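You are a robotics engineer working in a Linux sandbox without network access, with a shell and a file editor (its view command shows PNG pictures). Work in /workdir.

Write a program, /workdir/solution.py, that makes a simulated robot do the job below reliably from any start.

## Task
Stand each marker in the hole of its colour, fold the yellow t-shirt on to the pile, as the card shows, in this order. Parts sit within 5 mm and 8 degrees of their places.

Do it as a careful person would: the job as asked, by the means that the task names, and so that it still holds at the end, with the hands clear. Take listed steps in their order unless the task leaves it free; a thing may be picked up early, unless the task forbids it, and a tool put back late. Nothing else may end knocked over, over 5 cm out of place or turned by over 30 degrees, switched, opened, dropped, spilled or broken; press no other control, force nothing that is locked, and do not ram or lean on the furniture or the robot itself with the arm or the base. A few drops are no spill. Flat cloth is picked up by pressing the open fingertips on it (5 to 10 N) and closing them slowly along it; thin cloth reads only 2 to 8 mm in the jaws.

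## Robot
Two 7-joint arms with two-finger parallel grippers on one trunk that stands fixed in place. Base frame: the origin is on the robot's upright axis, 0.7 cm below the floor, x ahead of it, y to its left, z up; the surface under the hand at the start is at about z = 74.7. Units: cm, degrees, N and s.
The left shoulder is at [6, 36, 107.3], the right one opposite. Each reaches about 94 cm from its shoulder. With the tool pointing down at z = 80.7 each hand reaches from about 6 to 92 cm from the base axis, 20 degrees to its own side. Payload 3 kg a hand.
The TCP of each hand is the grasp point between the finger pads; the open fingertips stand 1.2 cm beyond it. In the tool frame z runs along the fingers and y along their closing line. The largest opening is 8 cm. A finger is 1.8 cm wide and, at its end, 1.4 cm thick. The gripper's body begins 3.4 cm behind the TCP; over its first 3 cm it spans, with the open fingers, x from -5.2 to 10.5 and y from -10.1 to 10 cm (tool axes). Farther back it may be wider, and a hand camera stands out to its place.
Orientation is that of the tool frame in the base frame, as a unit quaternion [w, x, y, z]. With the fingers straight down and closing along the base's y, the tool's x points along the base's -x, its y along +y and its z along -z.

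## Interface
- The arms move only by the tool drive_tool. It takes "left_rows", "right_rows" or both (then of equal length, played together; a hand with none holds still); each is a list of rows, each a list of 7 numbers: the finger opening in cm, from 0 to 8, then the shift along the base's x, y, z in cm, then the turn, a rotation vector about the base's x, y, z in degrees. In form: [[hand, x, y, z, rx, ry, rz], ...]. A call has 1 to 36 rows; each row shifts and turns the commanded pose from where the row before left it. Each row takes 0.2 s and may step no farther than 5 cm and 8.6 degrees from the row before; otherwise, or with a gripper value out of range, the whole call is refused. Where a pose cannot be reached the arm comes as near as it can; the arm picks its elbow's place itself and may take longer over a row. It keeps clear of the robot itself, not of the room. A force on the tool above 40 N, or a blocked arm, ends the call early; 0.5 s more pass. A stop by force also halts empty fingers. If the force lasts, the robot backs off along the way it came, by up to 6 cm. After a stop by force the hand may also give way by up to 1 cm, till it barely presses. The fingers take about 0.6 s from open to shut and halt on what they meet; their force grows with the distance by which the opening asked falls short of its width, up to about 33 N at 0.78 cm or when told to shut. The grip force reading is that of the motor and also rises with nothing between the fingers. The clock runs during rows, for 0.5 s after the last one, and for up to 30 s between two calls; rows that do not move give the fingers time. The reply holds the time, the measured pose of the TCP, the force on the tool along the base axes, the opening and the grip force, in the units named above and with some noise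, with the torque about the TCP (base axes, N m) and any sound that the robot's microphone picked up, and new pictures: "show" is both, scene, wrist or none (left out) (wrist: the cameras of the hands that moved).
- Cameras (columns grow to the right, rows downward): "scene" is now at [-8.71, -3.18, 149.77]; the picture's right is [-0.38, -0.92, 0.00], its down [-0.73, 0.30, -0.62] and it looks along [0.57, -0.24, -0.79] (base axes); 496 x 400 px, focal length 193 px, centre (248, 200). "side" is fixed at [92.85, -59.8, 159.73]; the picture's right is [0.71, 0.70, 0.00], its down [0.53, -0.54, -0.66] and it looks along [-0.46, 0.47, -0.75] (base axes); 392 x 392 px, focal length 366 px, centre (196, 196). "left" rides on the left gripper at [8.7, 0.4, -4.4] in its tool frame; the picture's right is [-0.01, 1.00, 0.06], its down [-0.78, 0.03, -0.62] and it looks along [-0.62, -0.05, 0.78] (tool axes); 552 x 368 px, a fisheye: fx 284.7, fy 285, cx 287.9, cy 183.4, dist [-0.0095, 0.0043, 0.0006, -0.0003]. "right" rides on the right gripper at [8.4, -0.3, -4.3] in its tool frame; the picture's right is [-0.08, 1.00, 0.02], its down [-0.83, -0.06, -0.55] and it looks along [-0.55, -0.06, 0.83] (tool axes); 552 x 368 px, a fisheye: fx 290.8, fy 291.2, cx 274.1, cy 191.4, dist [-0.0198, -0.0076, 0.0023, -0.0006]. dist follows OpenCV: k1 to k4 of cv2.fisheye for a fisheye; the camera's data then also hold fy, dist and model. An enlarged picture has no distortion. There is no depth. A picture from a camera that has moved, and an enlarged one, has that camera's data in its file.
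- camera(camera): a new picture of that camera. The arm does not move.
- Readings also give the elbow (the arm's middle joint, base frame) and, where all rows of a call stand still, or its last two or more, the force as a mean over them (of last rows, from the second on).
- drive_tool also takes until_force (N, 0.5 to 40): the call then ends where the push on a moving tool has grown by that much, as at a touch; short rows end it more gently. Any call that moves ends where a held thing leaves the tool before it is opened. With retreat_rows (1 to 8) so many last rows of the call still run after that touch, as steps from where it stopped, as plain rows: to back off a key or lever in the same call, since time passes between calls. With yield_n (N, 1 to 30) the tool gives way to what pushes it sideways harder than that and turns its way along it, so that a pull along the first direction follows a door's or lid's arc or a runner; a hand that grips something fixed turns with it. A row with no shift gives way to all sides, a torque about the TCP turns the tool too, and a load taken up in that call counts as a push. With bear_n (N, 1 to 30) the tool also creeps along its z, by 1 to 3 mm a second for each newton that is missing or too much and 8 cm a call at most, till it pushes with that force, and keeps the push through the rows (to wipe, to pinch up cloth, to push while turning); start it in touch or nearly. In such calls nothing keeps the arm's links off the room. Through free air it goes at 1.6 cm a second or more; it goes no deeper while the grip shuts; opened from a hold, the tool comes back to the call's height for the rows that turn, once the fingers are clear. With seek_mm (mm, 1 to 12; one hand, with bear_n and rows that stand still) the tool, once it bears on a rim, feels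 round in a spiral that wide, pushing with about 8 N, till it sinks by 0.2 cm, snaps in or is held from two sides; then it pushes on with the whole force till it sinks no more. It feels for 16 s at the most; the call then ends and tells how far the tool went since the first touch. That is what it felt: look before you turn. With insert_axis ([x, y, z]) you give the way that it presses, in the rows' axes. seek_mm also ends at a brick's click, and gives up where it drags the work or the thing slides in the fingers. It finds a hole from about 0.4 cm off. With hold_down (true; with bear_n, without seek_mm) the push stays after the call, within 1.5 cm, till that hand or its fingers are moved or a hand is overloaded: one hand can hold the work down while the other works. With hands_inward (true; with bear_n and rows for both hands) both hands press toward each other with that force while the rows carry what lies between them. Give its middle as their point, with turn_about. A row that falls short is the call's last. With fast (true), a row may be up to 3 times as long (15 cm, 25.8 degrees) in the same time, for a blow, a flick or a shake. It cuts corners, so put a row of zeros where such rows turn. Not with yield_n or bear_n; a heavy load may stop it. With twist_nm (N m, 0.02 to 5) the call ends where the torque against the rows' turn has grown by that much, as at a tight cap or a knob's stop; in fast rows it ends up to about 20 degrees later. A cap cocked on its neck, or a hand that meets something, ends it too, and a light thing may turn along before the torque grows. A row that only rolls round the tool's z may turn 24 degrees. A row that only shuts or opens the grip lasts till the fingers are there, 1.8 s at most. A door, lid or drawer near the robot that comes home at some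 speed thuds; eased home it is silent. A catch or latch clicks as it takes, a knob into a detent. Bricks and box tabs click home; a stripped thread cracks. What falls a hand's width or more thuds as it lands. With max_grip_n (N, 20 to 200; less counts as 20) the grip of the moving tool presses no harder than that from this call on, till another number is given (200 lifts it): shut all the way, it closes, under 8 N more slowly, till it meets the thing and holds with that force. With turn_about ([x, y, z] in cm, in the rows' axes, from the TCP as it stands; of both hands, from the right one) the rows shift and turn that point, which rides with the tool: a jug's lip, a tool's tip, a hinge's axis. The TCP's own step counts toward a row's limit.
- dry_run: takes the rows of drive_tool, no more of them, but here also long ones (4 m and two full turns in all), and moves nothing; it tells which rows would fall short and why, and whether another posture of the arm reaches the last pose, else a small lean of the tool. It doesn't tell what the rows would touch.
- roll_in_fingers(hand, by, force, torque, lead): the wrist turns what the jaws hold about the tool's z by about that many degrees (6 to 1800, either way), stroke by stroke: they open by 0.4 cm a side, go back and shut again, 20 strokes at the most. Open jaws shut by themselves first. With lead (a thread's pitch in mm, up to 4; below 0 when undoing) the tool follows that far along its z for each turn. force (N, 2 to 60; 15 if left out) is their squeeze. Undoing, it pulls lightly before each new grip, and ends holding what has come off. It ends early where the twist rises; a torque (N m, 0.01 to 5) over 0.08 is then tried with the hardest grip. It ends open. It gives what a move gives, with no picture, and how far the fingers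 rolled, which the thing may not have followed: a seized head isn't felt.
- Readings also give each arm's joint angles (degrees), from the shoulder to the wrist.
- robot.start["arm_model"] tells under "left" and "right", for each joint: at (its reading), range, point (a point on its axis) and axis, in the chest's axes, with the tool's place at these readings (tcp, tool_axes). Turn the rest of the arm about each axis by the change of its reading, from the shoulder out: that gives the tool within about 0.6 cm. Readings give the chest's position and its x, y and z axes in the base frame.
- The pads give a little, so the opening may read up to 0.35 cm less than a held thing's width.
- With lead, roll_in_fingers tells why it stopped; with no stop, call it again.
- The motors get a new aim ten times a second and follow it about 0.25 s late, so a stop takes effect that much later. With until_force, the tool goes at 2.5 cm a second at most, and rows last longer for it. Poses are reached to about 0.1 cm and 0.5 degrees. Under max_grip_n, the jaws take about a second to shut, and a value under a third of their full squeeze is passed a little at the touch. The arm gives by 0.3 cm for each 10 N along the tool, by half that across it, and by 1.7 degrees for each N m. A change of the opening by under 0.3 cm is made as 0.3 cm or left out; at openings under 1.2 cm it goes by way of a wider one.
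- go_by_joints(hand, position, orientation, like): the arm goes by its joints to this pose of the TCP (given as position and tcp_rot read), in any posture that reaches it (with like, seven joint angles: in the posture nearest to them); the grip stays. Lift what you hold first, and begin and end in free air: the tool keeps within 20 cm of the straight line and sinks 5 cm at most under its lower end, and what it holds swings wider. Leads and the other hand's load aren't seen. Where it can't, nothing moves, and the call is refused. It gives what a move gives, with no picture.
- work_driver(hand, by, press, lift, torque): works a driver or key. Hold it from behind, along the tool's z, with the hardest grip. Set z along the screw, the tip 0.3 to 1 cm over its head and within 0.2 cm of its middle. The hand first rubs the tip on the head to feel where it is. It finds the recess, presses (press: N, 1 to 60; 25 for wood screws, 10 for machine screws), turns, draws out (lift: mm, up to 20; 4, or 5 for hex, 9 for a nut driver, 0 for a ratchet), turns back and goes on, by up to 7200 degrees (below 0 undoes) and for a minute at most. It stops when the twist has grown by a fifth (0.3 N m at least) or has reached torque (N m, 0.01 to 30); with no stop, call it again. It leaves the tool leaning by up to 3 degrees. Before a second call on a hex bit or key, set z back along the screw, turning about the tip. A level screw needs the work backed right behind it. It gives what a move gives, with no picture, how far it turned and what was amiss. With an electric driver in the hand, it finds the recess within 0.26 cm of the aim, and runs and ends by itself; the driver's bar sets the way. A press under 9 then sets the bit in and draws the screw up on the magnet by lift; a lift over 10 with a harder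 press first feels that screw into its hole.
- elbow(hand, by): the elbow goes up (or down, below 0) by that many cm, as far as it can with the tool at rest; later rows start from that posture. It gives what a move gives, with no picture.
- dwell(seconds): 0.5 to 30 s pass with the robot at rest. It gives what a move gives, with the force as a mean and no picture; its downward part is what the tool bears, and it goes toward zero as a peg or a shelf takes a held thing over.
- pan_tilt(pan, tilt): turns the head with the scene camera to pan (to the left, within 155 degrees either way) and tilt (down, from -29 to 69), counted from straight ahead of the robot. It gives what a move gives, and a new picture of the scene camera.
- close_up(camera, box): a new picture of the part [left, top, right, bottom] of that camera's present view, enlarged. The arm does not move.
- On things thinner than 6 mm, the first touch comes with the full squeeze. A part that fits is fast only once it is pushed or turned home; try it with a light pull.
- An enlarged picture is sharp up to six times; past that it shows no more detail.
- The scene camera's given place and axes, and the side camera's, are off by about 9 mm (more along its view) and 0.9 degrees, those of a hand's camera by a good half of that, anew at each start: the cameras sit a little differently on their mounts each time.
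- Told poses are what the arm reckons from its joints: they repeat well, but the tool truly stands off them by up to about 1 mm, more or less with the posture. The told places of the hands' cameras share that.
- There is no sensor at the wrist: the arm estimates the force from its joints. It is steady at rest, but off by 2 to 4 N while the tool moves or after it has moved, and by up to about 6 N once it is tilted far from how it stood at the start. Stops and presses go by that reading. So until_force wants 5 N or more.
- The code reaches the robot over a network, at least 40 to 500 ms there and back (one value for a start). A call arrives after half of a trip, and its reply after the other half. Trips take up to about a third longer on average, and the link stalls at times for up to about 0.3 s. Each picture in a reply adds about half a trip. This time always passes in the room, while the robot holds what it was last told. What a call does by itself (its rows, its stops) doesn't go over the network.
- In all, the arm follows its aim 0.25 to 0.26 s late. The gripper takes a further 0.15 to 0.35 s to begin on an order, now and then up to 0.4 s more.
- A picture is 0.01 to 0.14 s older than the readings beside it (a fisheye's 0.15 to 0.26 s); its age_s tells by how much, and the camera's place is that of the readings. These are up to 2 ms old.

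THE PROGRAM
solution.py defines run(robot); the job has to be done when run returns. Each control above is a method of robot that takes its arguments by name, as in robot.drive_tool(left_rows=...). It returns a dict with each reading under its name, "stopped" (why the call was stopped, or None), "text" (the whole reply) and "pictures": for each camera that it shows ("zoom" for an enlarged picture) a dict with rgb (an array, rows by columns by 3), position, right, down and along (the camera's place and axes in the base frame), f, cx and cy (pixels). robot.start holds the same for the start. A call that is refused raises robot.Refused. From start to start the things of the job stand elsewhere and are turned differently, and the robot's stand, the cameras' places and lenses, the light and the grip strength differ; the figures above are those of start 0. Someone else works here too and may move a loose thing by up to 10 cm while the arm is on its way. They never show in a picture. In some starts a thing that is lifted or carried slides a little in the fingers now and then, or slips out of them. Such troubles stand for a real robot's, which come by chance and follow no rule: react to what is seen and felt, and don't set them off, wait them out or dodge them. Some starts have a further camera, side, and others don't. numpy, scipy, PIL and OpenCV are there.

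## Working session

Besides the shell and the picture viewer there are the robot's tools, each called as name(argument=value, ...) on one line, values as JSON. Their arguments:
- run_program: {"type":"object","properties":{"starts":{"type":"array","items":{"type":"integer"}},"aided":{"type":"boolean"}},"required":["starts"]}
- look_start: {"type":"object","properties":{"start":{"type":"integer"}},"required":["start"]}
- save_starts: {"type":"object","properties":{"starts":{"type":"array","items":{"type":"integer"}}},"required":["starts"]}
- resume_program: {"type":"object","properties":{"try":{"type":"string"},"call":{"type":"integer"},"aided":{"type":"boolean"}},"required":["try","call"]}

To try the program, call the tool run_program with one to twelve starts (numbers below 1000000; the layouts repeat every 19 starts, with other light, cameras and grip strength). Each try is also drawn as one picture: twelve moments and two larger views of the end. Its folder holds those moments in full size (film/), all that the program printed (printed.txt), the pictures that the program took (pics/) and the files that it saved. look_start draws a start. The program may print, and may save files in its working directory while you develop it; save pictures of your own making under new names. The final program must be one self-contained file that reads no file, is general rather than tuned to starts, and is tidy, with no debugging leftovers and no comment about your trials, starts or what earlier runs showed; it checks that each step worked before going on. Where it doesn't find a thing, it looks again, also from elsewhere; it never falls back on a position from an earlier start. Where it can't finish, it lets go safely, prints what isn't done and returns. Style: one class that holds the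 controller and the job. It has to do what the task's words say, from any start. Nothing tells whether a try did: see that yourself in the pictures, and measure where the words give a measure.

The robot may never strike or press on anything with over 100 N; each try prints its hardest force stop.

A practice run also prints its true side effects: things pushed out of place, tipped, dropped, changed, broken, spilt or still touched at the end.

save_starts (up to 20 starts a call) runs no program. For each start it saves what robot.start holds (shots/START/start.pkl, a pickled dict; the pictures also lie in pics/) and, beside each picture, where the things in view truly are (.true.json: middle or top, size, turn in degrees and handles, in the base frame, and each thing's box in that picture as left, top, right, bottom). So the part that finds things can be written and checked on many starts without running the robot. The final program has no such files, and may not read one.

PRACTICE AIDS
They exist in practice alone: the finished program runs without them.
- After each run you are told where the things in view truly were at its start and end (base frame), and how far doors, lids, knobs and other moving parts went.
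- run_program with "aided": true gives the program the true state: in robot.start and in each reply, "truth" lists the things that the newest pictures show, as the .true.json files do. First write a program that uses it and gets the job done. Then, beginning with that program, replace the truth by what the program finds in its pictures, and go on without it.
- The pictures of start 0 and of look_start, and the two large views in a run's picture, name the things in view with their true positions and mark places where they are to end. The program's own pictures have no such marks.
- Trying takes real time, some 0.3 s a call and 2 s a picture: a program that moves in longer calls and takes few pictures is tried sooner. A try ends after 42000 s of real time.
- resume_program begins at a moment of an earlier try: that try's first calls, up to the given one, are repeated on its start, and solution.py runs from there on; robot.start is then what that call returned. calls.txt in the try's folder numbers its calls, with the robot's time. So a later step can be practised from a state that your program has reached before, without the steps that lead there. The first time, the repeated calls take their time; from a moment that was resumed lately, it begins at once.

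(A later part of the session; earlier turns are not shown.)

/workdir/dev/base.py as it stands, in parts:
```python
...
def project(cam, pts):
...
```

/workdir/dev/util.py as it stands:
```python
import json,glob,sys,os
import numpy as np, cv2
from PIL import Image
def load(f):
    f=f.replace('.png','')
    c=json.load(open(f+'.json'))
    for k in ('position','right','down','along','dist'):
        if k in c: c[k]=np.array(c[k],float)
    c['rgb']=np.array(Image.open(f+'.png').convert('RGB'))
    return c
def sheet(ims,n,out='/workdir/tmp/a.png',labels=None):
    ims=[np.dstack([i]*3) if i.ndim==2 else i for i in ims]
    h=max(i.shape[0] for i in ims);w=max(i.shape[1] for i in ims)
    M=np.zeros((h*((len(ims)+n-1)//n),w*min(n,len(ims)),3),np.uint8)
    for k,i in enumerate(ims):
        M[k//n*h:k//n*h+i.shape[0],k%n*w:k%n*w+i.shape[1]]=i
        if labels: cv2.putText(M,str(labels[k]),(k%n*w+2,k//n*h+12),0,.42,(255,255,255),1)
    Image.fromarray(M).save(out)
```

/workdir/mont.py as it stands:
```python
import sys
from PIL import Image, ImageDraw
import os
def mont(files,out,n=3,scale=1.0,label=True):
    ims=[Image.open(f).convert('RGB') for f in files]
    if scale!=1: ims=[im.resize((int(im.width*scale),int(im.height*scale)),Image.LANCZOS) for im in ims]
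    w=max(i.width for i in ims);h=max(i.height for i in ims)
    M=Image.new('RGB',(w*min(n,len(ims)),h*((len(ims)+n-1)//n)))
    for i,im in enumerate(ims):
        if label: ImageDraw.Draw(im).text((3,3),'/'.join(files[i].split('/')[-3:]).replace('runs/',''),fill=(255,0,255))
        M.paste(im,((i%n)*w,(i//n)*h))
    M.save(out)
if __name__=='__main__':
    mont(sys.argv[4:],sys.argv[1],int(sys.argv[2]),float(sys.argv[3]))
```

run_program(starts=[3,5,8,11,12,15,17,20], aided=true)

```text
start 3: the program ran to its end; ended at 25 s after 11 calls; force stops 0; side effects: tee is still touched; picture: runs/006_start3/film.png
truly, at the start (base frame, cm): fabric marker middle [45.9, -36.7, 74.7], turned 5.0 degrees; fabric marker middle [49.5, -37.4, 74.7], turned 7.0 degrees; fabric marker middle [41.6, -39.3, 74.7], turned 17.0 degrees; yellow t-shirt middle [41.9, 1.1, 76.3], its own corners (two of the hem, then the upper outer ends) [[45.3, 4.5, 73.6], [41.7, -0.1, 74.5], [30.0, 2.7, 73.5], [52.8, -6.1, 73.5]], the middle of its top edge [32.6, -1.7, 73.6], 23% lying open; marker board middle [49.8, -37.2, 73.7], turned -83.0 degrees; marker stand middle [58.1, -36.2, 76.1], turned -83.0 degrees; folded t-shirt middle [57.7, 28.9, 77.0]; folded t-shirt middle [58.1, 29.1, 75.0]; shirt board middle [57.6, 29.3, 73.7], turned -109.0 degrees
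truly, at the end (base frame, cm): fabric marker middle [45.9, -36.7, 74.7], turned 5.0 degrees; fabric marker middle [49.5, -37.4, 74.7], turned 7.0 degrees; fabric marker middle [41.6, -39.3, 74.7], turned 17.0 degrees; yellow t-shirt middle [45.4, -4.3, 114.5], its own corners (two of the hem, then the upper outer ends) [[48.2, 0.3, 101.9], [44.8, -6.2, 118.6], [35.2, -3.5, 112.1], [54.5, -5.3, 98.8]], the middle of its top edge [35.6, -9.1, 112.1], 16% lying open
15 16.0 154 25.1 08:13:39

start 5: the program ran to its end; ended at 31 s after 11 calls; force stops 0; side effects: tee is still touched; picture: runs/006_start5/film.png
truly, at the start (base frame, cm): fabric marker middle [47.0, -20.9, 74.5], turned -138.0 degrees; fabric marker middle [52.1, -19.6, 74.5], turned -166.0 degrees; fabric marker middle [41.2, -21.1, 74.5], turned 24.0 degrees; yellow t-shirt middle [39.0, 18.2, 76.5], its own corners (two of the hem, then the upper outer ends) [[42.5, 23.3, 73.4], [38.1, 17.0, 74.8], [30.2, 23.1, 73.7], [48.8, 11.9, 73.4]], the middle of its top edge [31.4, 20.5, 73.4], 19% lying open; marker board middle [50.5, -19.6, 73.6], turned -86.0 degrees; marker stand middle [59.8, -19.0, 75.8], turned -86.0 degrees; folding card middle [86.7, 20.4, 86.5], turned -83.0 degrees
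truly, at the end (base frame, cm): fabric marker middle [47.0, -20.9, 74.5], turned -138.0 degrees; fabric marker middle [52.1, -19.6, 74.5], turned -166.0 degrees; fabric marker middle [41.2, -21.1, 74.5], turned 24.0 degrees; yellow t-shirt middle [45.8, 16.3, 112.0], its own corners (two of the hem, then the upper outer ends) [[49.9, 20.0, 101.8], [43.8, 15.7, 119.2], [35.9, 17.0, 106.9], [52.6, 12.2, 95.8]], the middle of its top edge [41.8, 13.5, 102.3], 14% lying open
17 19.5 150 29.6 08:13:40

start 8: the program ran to its end; ended at 23 s after 11 calls; force stops 0; side effects: tee is still touched; picture: runs/006_start8/film.png
truly, at the start (base frame, cm): fabric marker middle [50.5, -44.1, 76.1], turned -179.0 degrees; fabric marker middle [55.4, -44.7, 76.1], turned 20.0 degrees; fabric marker middle [43.8, -46.3, 76.1], turned 21.0 degrees; yellow t-shirt middle [45.2, -5.7, 78.0], its own corners (two of the hem, then the upper outer ends) [[50.2, -1.9, 75.0], [46.0, -4.6, 75.0], [36.0, -10.5, 74.9], [54.4, -7.8, 74.9]], the middle of its top edge [43.7, -14.0, 75.1], 21% lying open; marker board middle [53.6, -43.7, 75.1], turned -78.0 degrees; marker stand middle [62.9, -41.7, 77.6], turned -78.0 degrees
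truly, at the end (base frame, cm): fabric marker middle [50.5, -44.1, 76.1], turned -179.0 degrees; fabric marker middle [55.4, -44.7, 76.1], turned 20.0 degrees; fabric marker middle [43.8, -46.3, 76.1], turned 21.0 degrees; yellow t-shirt middle [45.8, -6.8, 119.1], its own corners (two of the hem, then the upper outer ends) [[50.9, -7.1, 112.5], [46.9, -6.9, 117.7], [39.8, -9.7, 111.5], [54.0, -9.1, 109.2]], the middle of its top edge [46.4, -11.7, 114.7], 16% lying open
13 14.0 139 22.6 08:13:19

start 11: the program ran to its end; ended at 26 s after 11 calls; force stops 0; side effects: tee is still touched; picture: runs/006_start11/film.png
truly, at the start (base frame, cm): fabric marker middle [37.8, -52.3, 75.8], turned -35.0 degrees; fabric marker middle [44.9, -52.6, 75.8], turned 171.0 degrees; fabric marker middle [33.6, -52.0, 75.8], turned -26.0 degrees; yellow t-shirt middle [45.4, -14.8, 77.6], its own corners (two of the hem, then the upper outer ends) [[41.3, -20.0, 75.6], [39.7, -19.7, 74.7], [47.7, -23.7, 74.6], [37.8, -7.4, 74.6]], the middle of its top edge [51.9, -16.8, 75.0], 19% lying open; marker board middle [43.0, -53.4, 74.8], turned -98.0 degrees; marker stand middle [51.9, -54.5, 77.1], turned -98.0 degrees; folded t-shirt middle [57.1, 19.0, 78.1]; folded t-shirt middle [57.4, 19.2, 76.1]; shirt board middle [56.9, 19.5, 74.8], turned -111.0 degrees
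truly, at the end (base frame, cm): fabric marker middle [37.8, -52.3, 75.8], turned -35.0 degrees; fabric marker middle [44.9, -52.6, 75.8], turned 171.0 degrees; fabric marker middle [33.6, -52.0, 75.8], turned -26.0 degrees; yellow t-shirt middle [45.0, -15.5, 112.8], its own corners (two of the hem, then the upper outer ends) [[41.5, -17.5, 116.4], [40.1, -15.3, 113.5], [52.2, -20.7, 100.3], [39.1, -18.9, 102.9]], the middle of its top edge [44.9, -17.2, 99.3], 12% lying open
15 16.8 140 25.7 08:13:21

start 12: the program ran to its end; ended at 25 s after 11 calls; force stops 0; side effects: tee is still touched; picture: runs/006_start12/film.png
truly, at the start (base frame, cm): fabric marker middle [51.1, -47.6, 75.1], turned -178.0 degrees; fabric marker middle [55.5, -46.5, 75.1], turned -176.0 degrees; fabric marker middle [47.4, -50.3, 75.1], turned 177.0 degrees; yellow t-shirt middle [44.9, -10.2, 77.4], its own corners (two of the hem, then the upper outer ends) [[37.8, -13.0, 74.0], [44.4, -14.9, 74.0], [54.9, -10.4, 74.1], [34.9, -10.0, 73.9]], the middle of its top edge [42.0, -11.2, 74.1], 18% lying open; marker board middle [55.4, -46.9, 74.1], turned -69.0 degrees; marker stand middle [64.2, -43.6, 76.6], turned -69.0 degrees; folded t-shirt middle [58.4, 20.8, 77.4]; folded t-shirt middle [58.6, 21.2, 75.4]; shirt board middle [58.1, 21.1, 74.1], turned -78.0 degrees
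truly, at the end (base frame, cm): fabric marker middle [51.1, -47.6, 75.1], turned -178.0 degrees; fabric marker middle [55.5, -46.5, 75.1], turned -176.0 degrees; fabric marker middle [47.4, -50.3, 75.1], turned 177.0 degrees; yellow t-shirt middle [45.4, -14.6, 115.4], its own corners (two of the hem, then the upper outer ends) [[39.7, -14.0, 112.0], [50.8, -19.1, 102.4], [47.3, -10.1, 99.5], [38.3, -11.9, 111.7]], the middle of its top edge [42.2, -16.8, 112.8], 15% lying open
14 15.8 141 24.6 08:13:24

start 15: the program ran to its end; ended at 27 s after 11 calls; force stops 0; side effects: tee is still touched; picture: runs/006_start15/film.png
truly, at the start (base frame, cm): fabric marker middle [49.3, -47.5, 74.3], turned -12.0 degrees; fabric marker middle [54.5, -46.0, 74.3], turned -14.0 degrees; fabric marker middle [44.0, -48.2, 74.3], turned 10.0 degrees; yellow t-shirt middle [54.1, -8.5, 75.7], its own corners (two of the hem, then the upper outer ends) [[59.4, -5.2, 73.2], [53.0, -5.2, 73.2], [43.9, -5.7, 74.9], [57.6, -14.5, 73.2]], the middle of its top edge [43.6, -3.1, 73.9], 19% lying open; folded t-shirt middle [56.5, 18.6, 76.6]; folded t-shirt middle [56.8, 18.9, 74.6]; marker board middle [53.9, -47.5, 73.4], turned -83.0 degrees; shirt board middle [56.2, 18.9, 73.4], turned -87.0 degrees; marker stand middle [63.1, -46.3, 75.6], turned -83.0 degrees
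truly, at the end (base frame, cm): fabric marker middle [49.3, -47.5, 74.3], turned -12.0 degrees; fabric marker middle [54.5, -46.0, 74.3], turned -14.0 degrees; fabric marker middle [44.0, -48.2, 74.3], turned 10.0 degrees; yellow t-shirt middle [45.5, -14.6, 113.8], its own corners (two of the hem, then the upper outer ends) [[52.4, -8.5, 105.5], [46.6, -13.3, 113.4], [38.7, -16.1, 102.9], [44.0, -19.2, 99.3]], the middle of its top edge [42.4, -11.8, 110.6], 13% lying open
17 17.0 147 26.2 08:14:47

start 17: the program ran to its end; ended at 26 s after 11 calls; force stops 0; side effects: tee is still touched; picture: runs/006_start17/film.png
truly, at the start (base frame, cm): fabric marker middle [48.6, -16.5, 74.6], turned -164.0 degrees; fabric marker middle [53.7, -14.5, 74.6], turned 14.0 degrees; fabric marker middle [43.9, -14.2, 74.6], turned 5.0 degrees; yellow t-shirt middle [53.7, 24.0, 76.4], its own corners (two of the hem, then the upper outer ends) [[61.6, 23.6, 73.4], [54.4, 23.5, 73.4], [49.9, 34.3, 73.4], [58.3, 15.7, 73.4]], the middle of its top edge [45.6, 27.1, 73.8], 20% lying open; marker stand middle [61.5, -16.3, 76.0], turned -95.0 degrees; marker board middle [52.4, -15.6, 73.6], turned -95.0 degrees; tea towel middle [64.3, -58.1, 75.0], its own corners [[52.2, -61.0, 73.4], [61.5, -57.1, 73.4], [71.3, -65.1, 73.4], [62.7, -47.5, 73.4]], 24% lying open
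truly, at the end (base frame, cm): fabric marker middle [48.6, -16.5, 74.6], turned -164.0 degrees; fabric marker middle [53.7, -14.5, 74.6], turned 14.0 degrees; fabric marker middle [43.9, -14.2, 74.6], turned 5.0 degrees; yellow t-shirt middle [45.5, 20.9, 111.9], its own corners (two of the hem, then the upper outer ends) [[51.1, 25.1, 109.3], [46.7, 20.2, 112.8], [35.4, 28.0, 103.5], [56.1, 22.0, 99.3]], the middle of its top edge [40.2, 16.8, 99.6], 17% lying open
15 17.4 157 26.1 08:13:51

start 20: the program ran to its end; ended at 29 s after 11 calls; force stops 0; side effects: tee is still touched; picture: runs/006_start20/film.png
truly, at the start (base frame, cm): fabric marker middle [43.0, -49.9, 75.1], turned 23.0 degrees; fabric marker middle [47.5, -49.5, 75.1], turned 10.0 degrees; fabric marker middle [37.3, -51.4, 75.1], turned 26.0 degrees; yellow t-shirt middle [49.2, -9.8, 76.8], its own corners (two of the hem, then the upper outer ends) [[42.9, -15.3, 73.9], [47.8, -16.2, 74.6], [52.6, -17.2, 73.8], [41.6, -9.6, 73.8]], the middle of its top edge [54.4, -10.2, 73.9], 18% lying open; marker board middle [47.2, -50.6, 74.0], turned -84.0 degrees; marker stand middle [56.5, -49.7, 76.6], turned -84.0 degrees; folded t-shirt middle [46.8, 17.9, 77.3]; folded t-shirt middle [46.9, 18.3, 75.3]; shirt board middle [46.5, 18.1, 74.0], turned -61.0 degrees; folding card middle [87.4, -11.8, 87.0], turned -93.0 degrees
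truly, at the end (base frame, cm): fabric marker middle [43.0, -49.9, 75.1], turned 23.0 degrees; fabric marker middle [47.5, -49.5, 75.1], turned 10.0 degrees; fabric marker middle [37.3, -51.4, 75.1], turned 26.0 degrees; yellow t-shirt middle [45.8, -15.2, 114.5], its own corners (two of the hem, then the upper outer ends) [[41.0, -17.0, 113.5], [45.5, -18.5, 114.3], [57.7, -15.8, 103.1], [37.3, -13.9, 103.6]], the middle of its top edge [47.0, -15.0, 102.4], 16% lying open
15 17.1 240 29.2 08:15:47
```

```bash
cd /workdir; ls runs/006_start8/pics/*.png | tr '\n' ' ' | sed 's/runs.006_start8.pics.//g'; python3 mont.py tmp/a.png 4 0.9 runs/006_start*/pics/011_zoom.png runs/006_start{8,15}/pics/00{6,7}_{left,right}.png
```

```text
000_left.png 000_right.png 000_scene.png 000_side.png 002_scene.png 003_zoom.png 004_zoom.png 005_zoom.png 006_left.png 006_right.png 007_left.png 007_right.png 009_left.png 009_right.png 013_zoom.png Traceback (most recent call last):
  File "/workdir/mont.py", line 14, in <module>
    mont(sys.argv[4:],sys.argv[1],int(sys.argv[2]),float(sys.argv[3]))
    ~~~~^^^^^^^^^^^^^^^^^^^^^^^^^^^^^^^^^^^^^^^^^^^^^^^^^^^^^^^^^^^^^^
  File "/workdir/mont.py", line 5, in mont
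    ims=[Image.open(f).convert('RGB') for f in files]
         ~~~~~~~~~~^^^
    fp = builtins.open(filename, "rb")
FileNotFoundError: [Errno 2] No such file or directory: 'runs/006_start*/pics/011_zoom.png'
```

View /workdir/tmp/a.png

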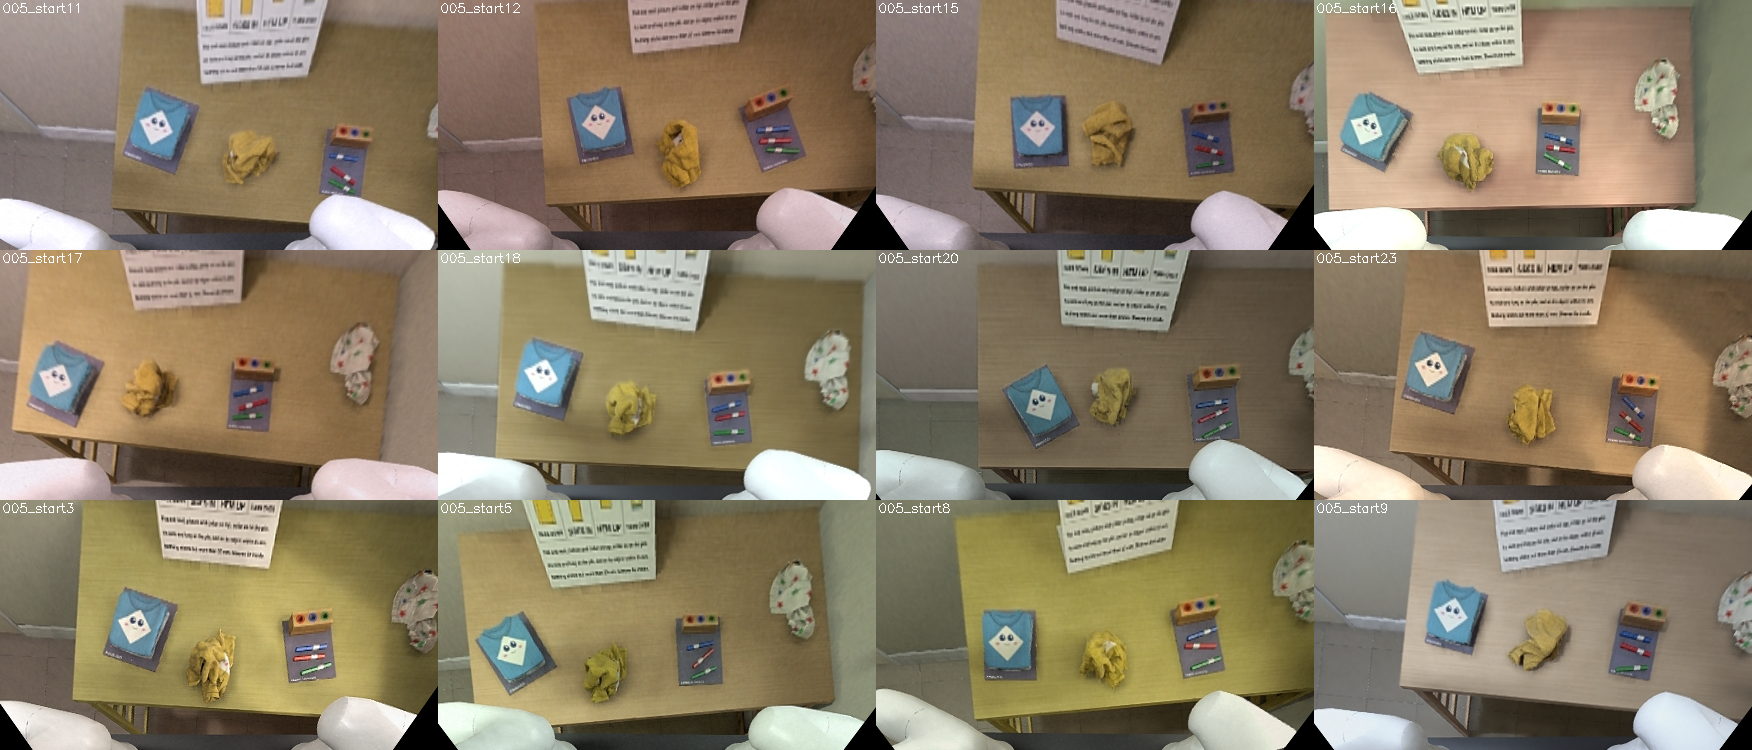

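```bash
cd /workdir; rm tmp/a.png; python3 mont.py tmp/a.png 4 0.85 runs/006_start*/pics/013_zoom.png runs/006_start{8,15}/pics/006_{left,right}.png
```

```text
(no output)
```

View /workdir/tmp/a.png

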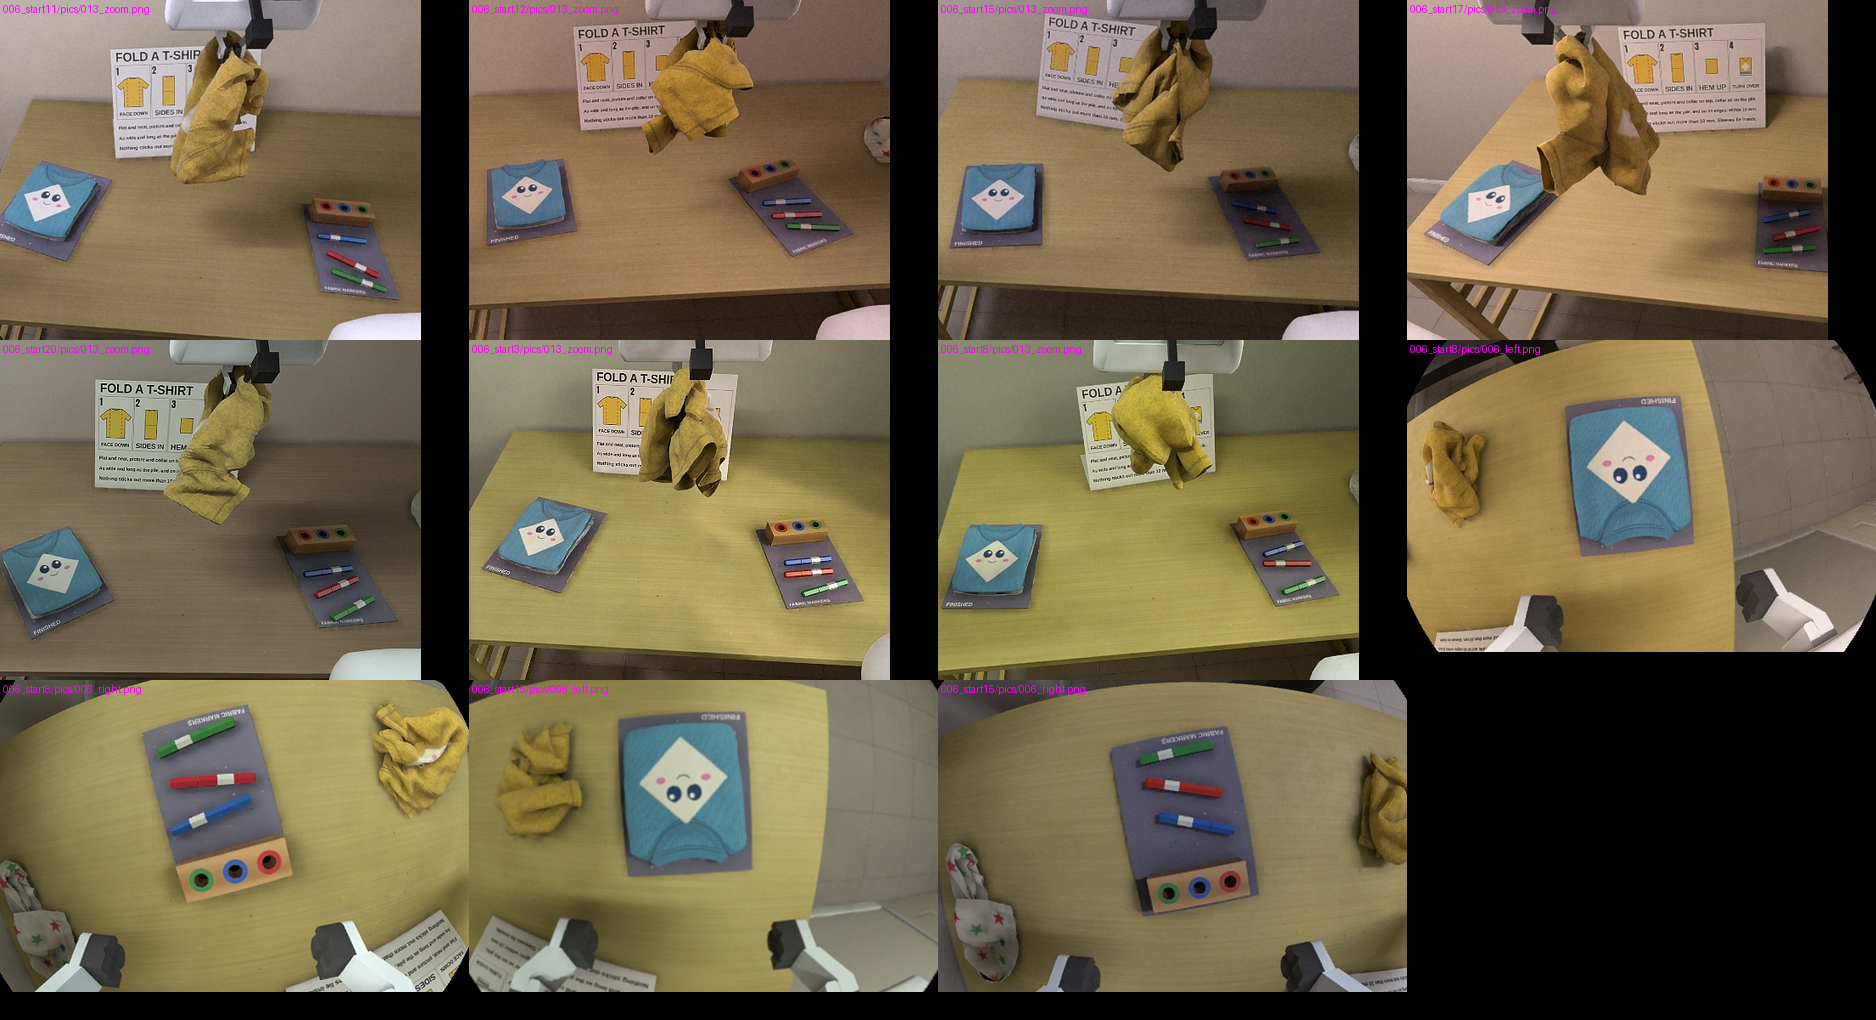

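```bash
cd /workdir/dev; python3 -c "
from util import *; from base import *
ims=[];L=[]
for s in (3,8,12,15):
  for n in ('005_zoom','006_right'):
    c=load(f'../runs/006_start{s}/pics/{n}'); 
    im=cv2.GaussianBlur(c['rgb'].astype(np.float32),(0,0),1)+2
    r,g,b=np.moveaxis(np.log(im),-1,0)
    y=(r+g)/2-b; h=r-g
    y0=np.median(y[150:300]); h0=np.median(h[150:300])
    ims+= [cv2.resize(np.clip(128+v*400,0,255).astype(np.uint8),None,fx=.7,fy=.7) for v in (y-y0,h-h0)]; L+=[f'{s} y {y0:.2f}',f'h {h0:.2f}']
sheet(ims,4,labels=L)
"
```

```text
(no output)
```

View /workdir/tmp/a.png

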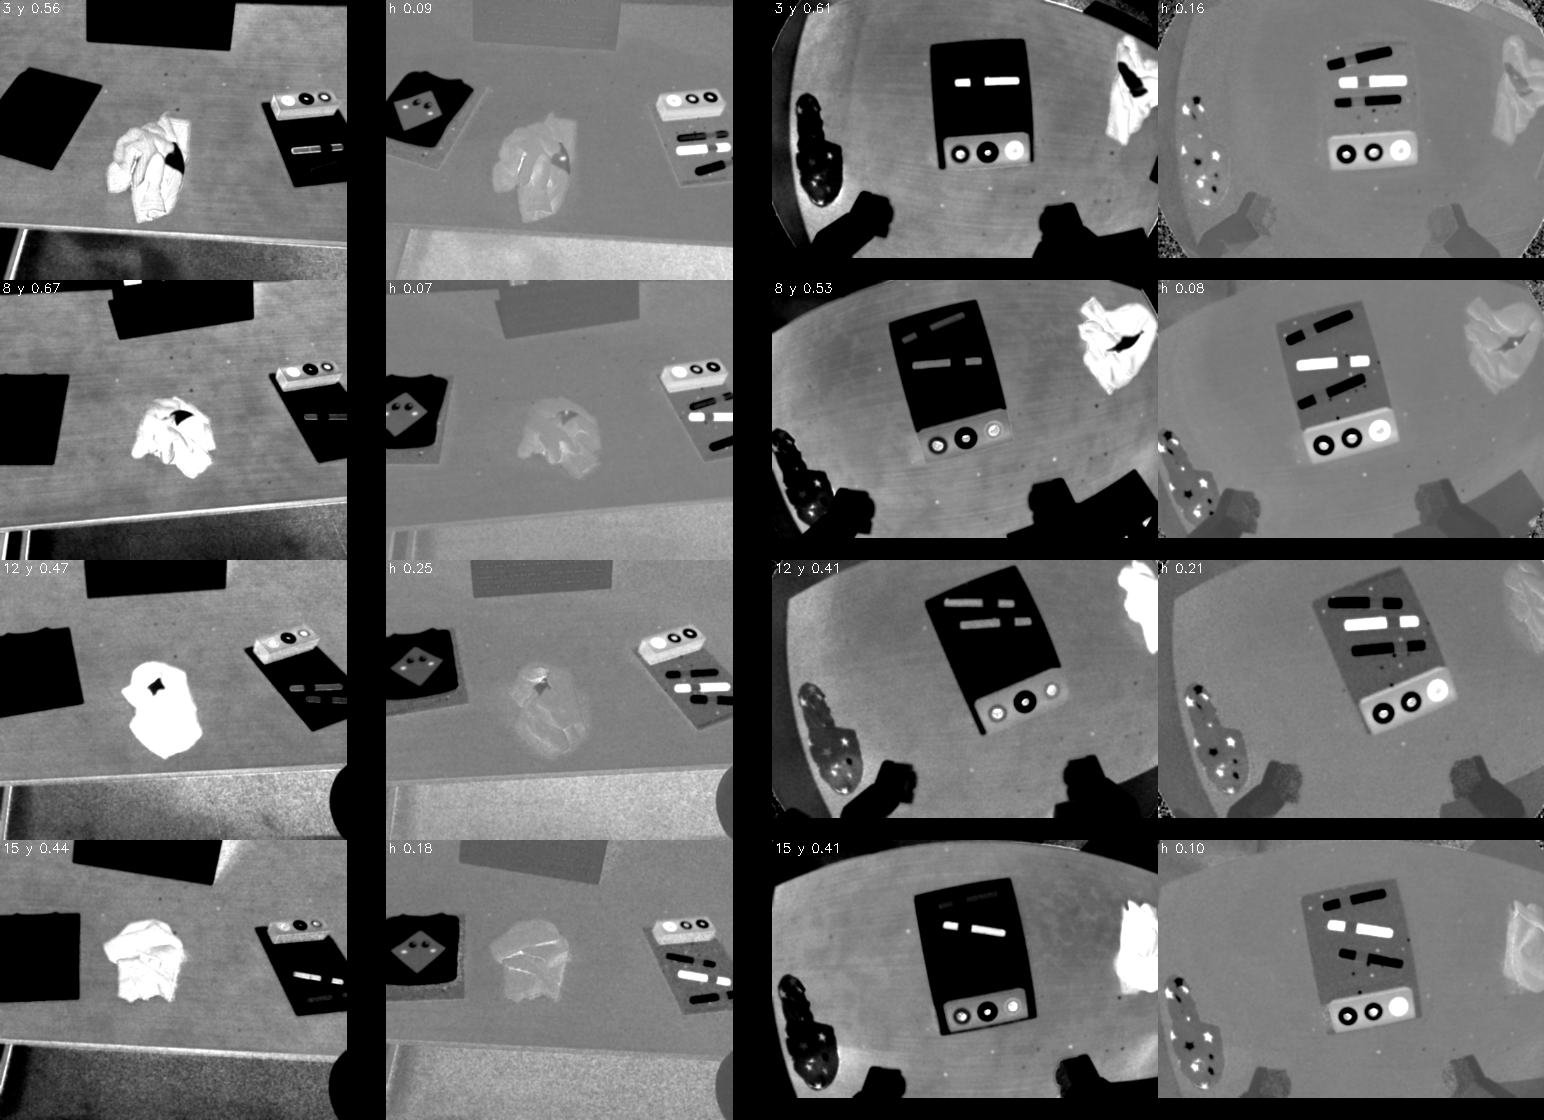

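```bash
cd /workdir/dev; python3 -c "
from util import *; from base import *
import pickle
np.set_printoptions(precision=2,suppress=True,linewidth=200)
A={}
for s in range(19):
  d=pickle.load(open(f'../shots/{s}/start.pkl','rb'))
  T=json.load(open(f'../shots/{s}/pics/000_right.true.json'))['things']
  M=[t for t in T if t['name']=='fabric marker']
  if len(M)<3: continue
  st=[t for t in T if t['name']=='marker stand'][0]
  cs=[d['pictures']['right']]+[load(f) for f in glob.glob(f'../runs/006_start{s}/pics/003_zoom.png')]
  for c in cs:
    L=np.log(cv2.GaussianBlur(c['rgb'].astype(np.float32),(0,0),1)+4)
    def at(p):
        u,v=project(c,p).astype(int); 
        if not(0<=v<L.shape[0] and 0<=u<L.shape[1]): return [np.nan]*2
        l=L[v,u]; return [l[0]-l[1],l[2]-l[1]]
    for n,m in zip(('red','blue','green'),M):
        a=np.radians(m['yaw']+90); u=np.array([np.cos(a),np.sin(a),0])
        A.setdefault(n,[]).append(at(np.array(m['centre'])+2.5*u))
        A.setdefault('band',[]).append(at(np.array(m['centre'])-2*u))
    a=np.radians(st['yaw']); u=np.array([np.cos(a),np.sin(a),0]); n=np.array([-u[1],u[0],0])
    A.setdefault('stand',[]).append(at(np.array(st['centre'])+[0,0,2.1]+2.2*u-1.8*n))
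    A.setdefault('board',[]).append(at(np.array(st['centre'])-[0,0,2.1]+7.8*u-6*n))
    A.setdefault('table',[]).append(at(np.array(st['centre'])-[0,0,2.7]+14*u-6*n))
for k,v in A.items(): print(k,'r-g',np.nanpercentile(v,[0,10,50,90,100],axis=0)[:,0],'b-g',np.nanpercentile(v,[0,10,50,90,100],axis=0)[:,1])
"
```

```text
red r-g [0.18 0.67 1.11 1.29 1.42] b-g [-0.36 -0.27 -0.01  0.18  0.27]
band r-g [-0.63 -0.06  0.03  0.14  1.12] b-g [-0.52 -0.15 -0.04  0.08  0.54]
blue r-g [-0.64 -0.61 -0.39 -0.11  0.17] b-g [0.17 0.3  0.48 0.59 0.61]
green r-g [-0.89 -0.74 -0.62 -0.28  0.17] b-g [-0.79 -0.74 -0.6  -0.28  0.14]
stand r-g [0.18 0.2  0.29 0.37 0.44] b-g [-0.63 -0.56 -0.42 -0.3  -0.19]
board r-g [-0.11 -0.03  0.1   0.18  0.19] b-g [-0.36 -0.01  0.1   0.21  0.24]
table r-g [0.08 0.09 0.18 0.31 0.32] b-g [-0.66 -0.54 -0.37 -0.21 -0.12]
```

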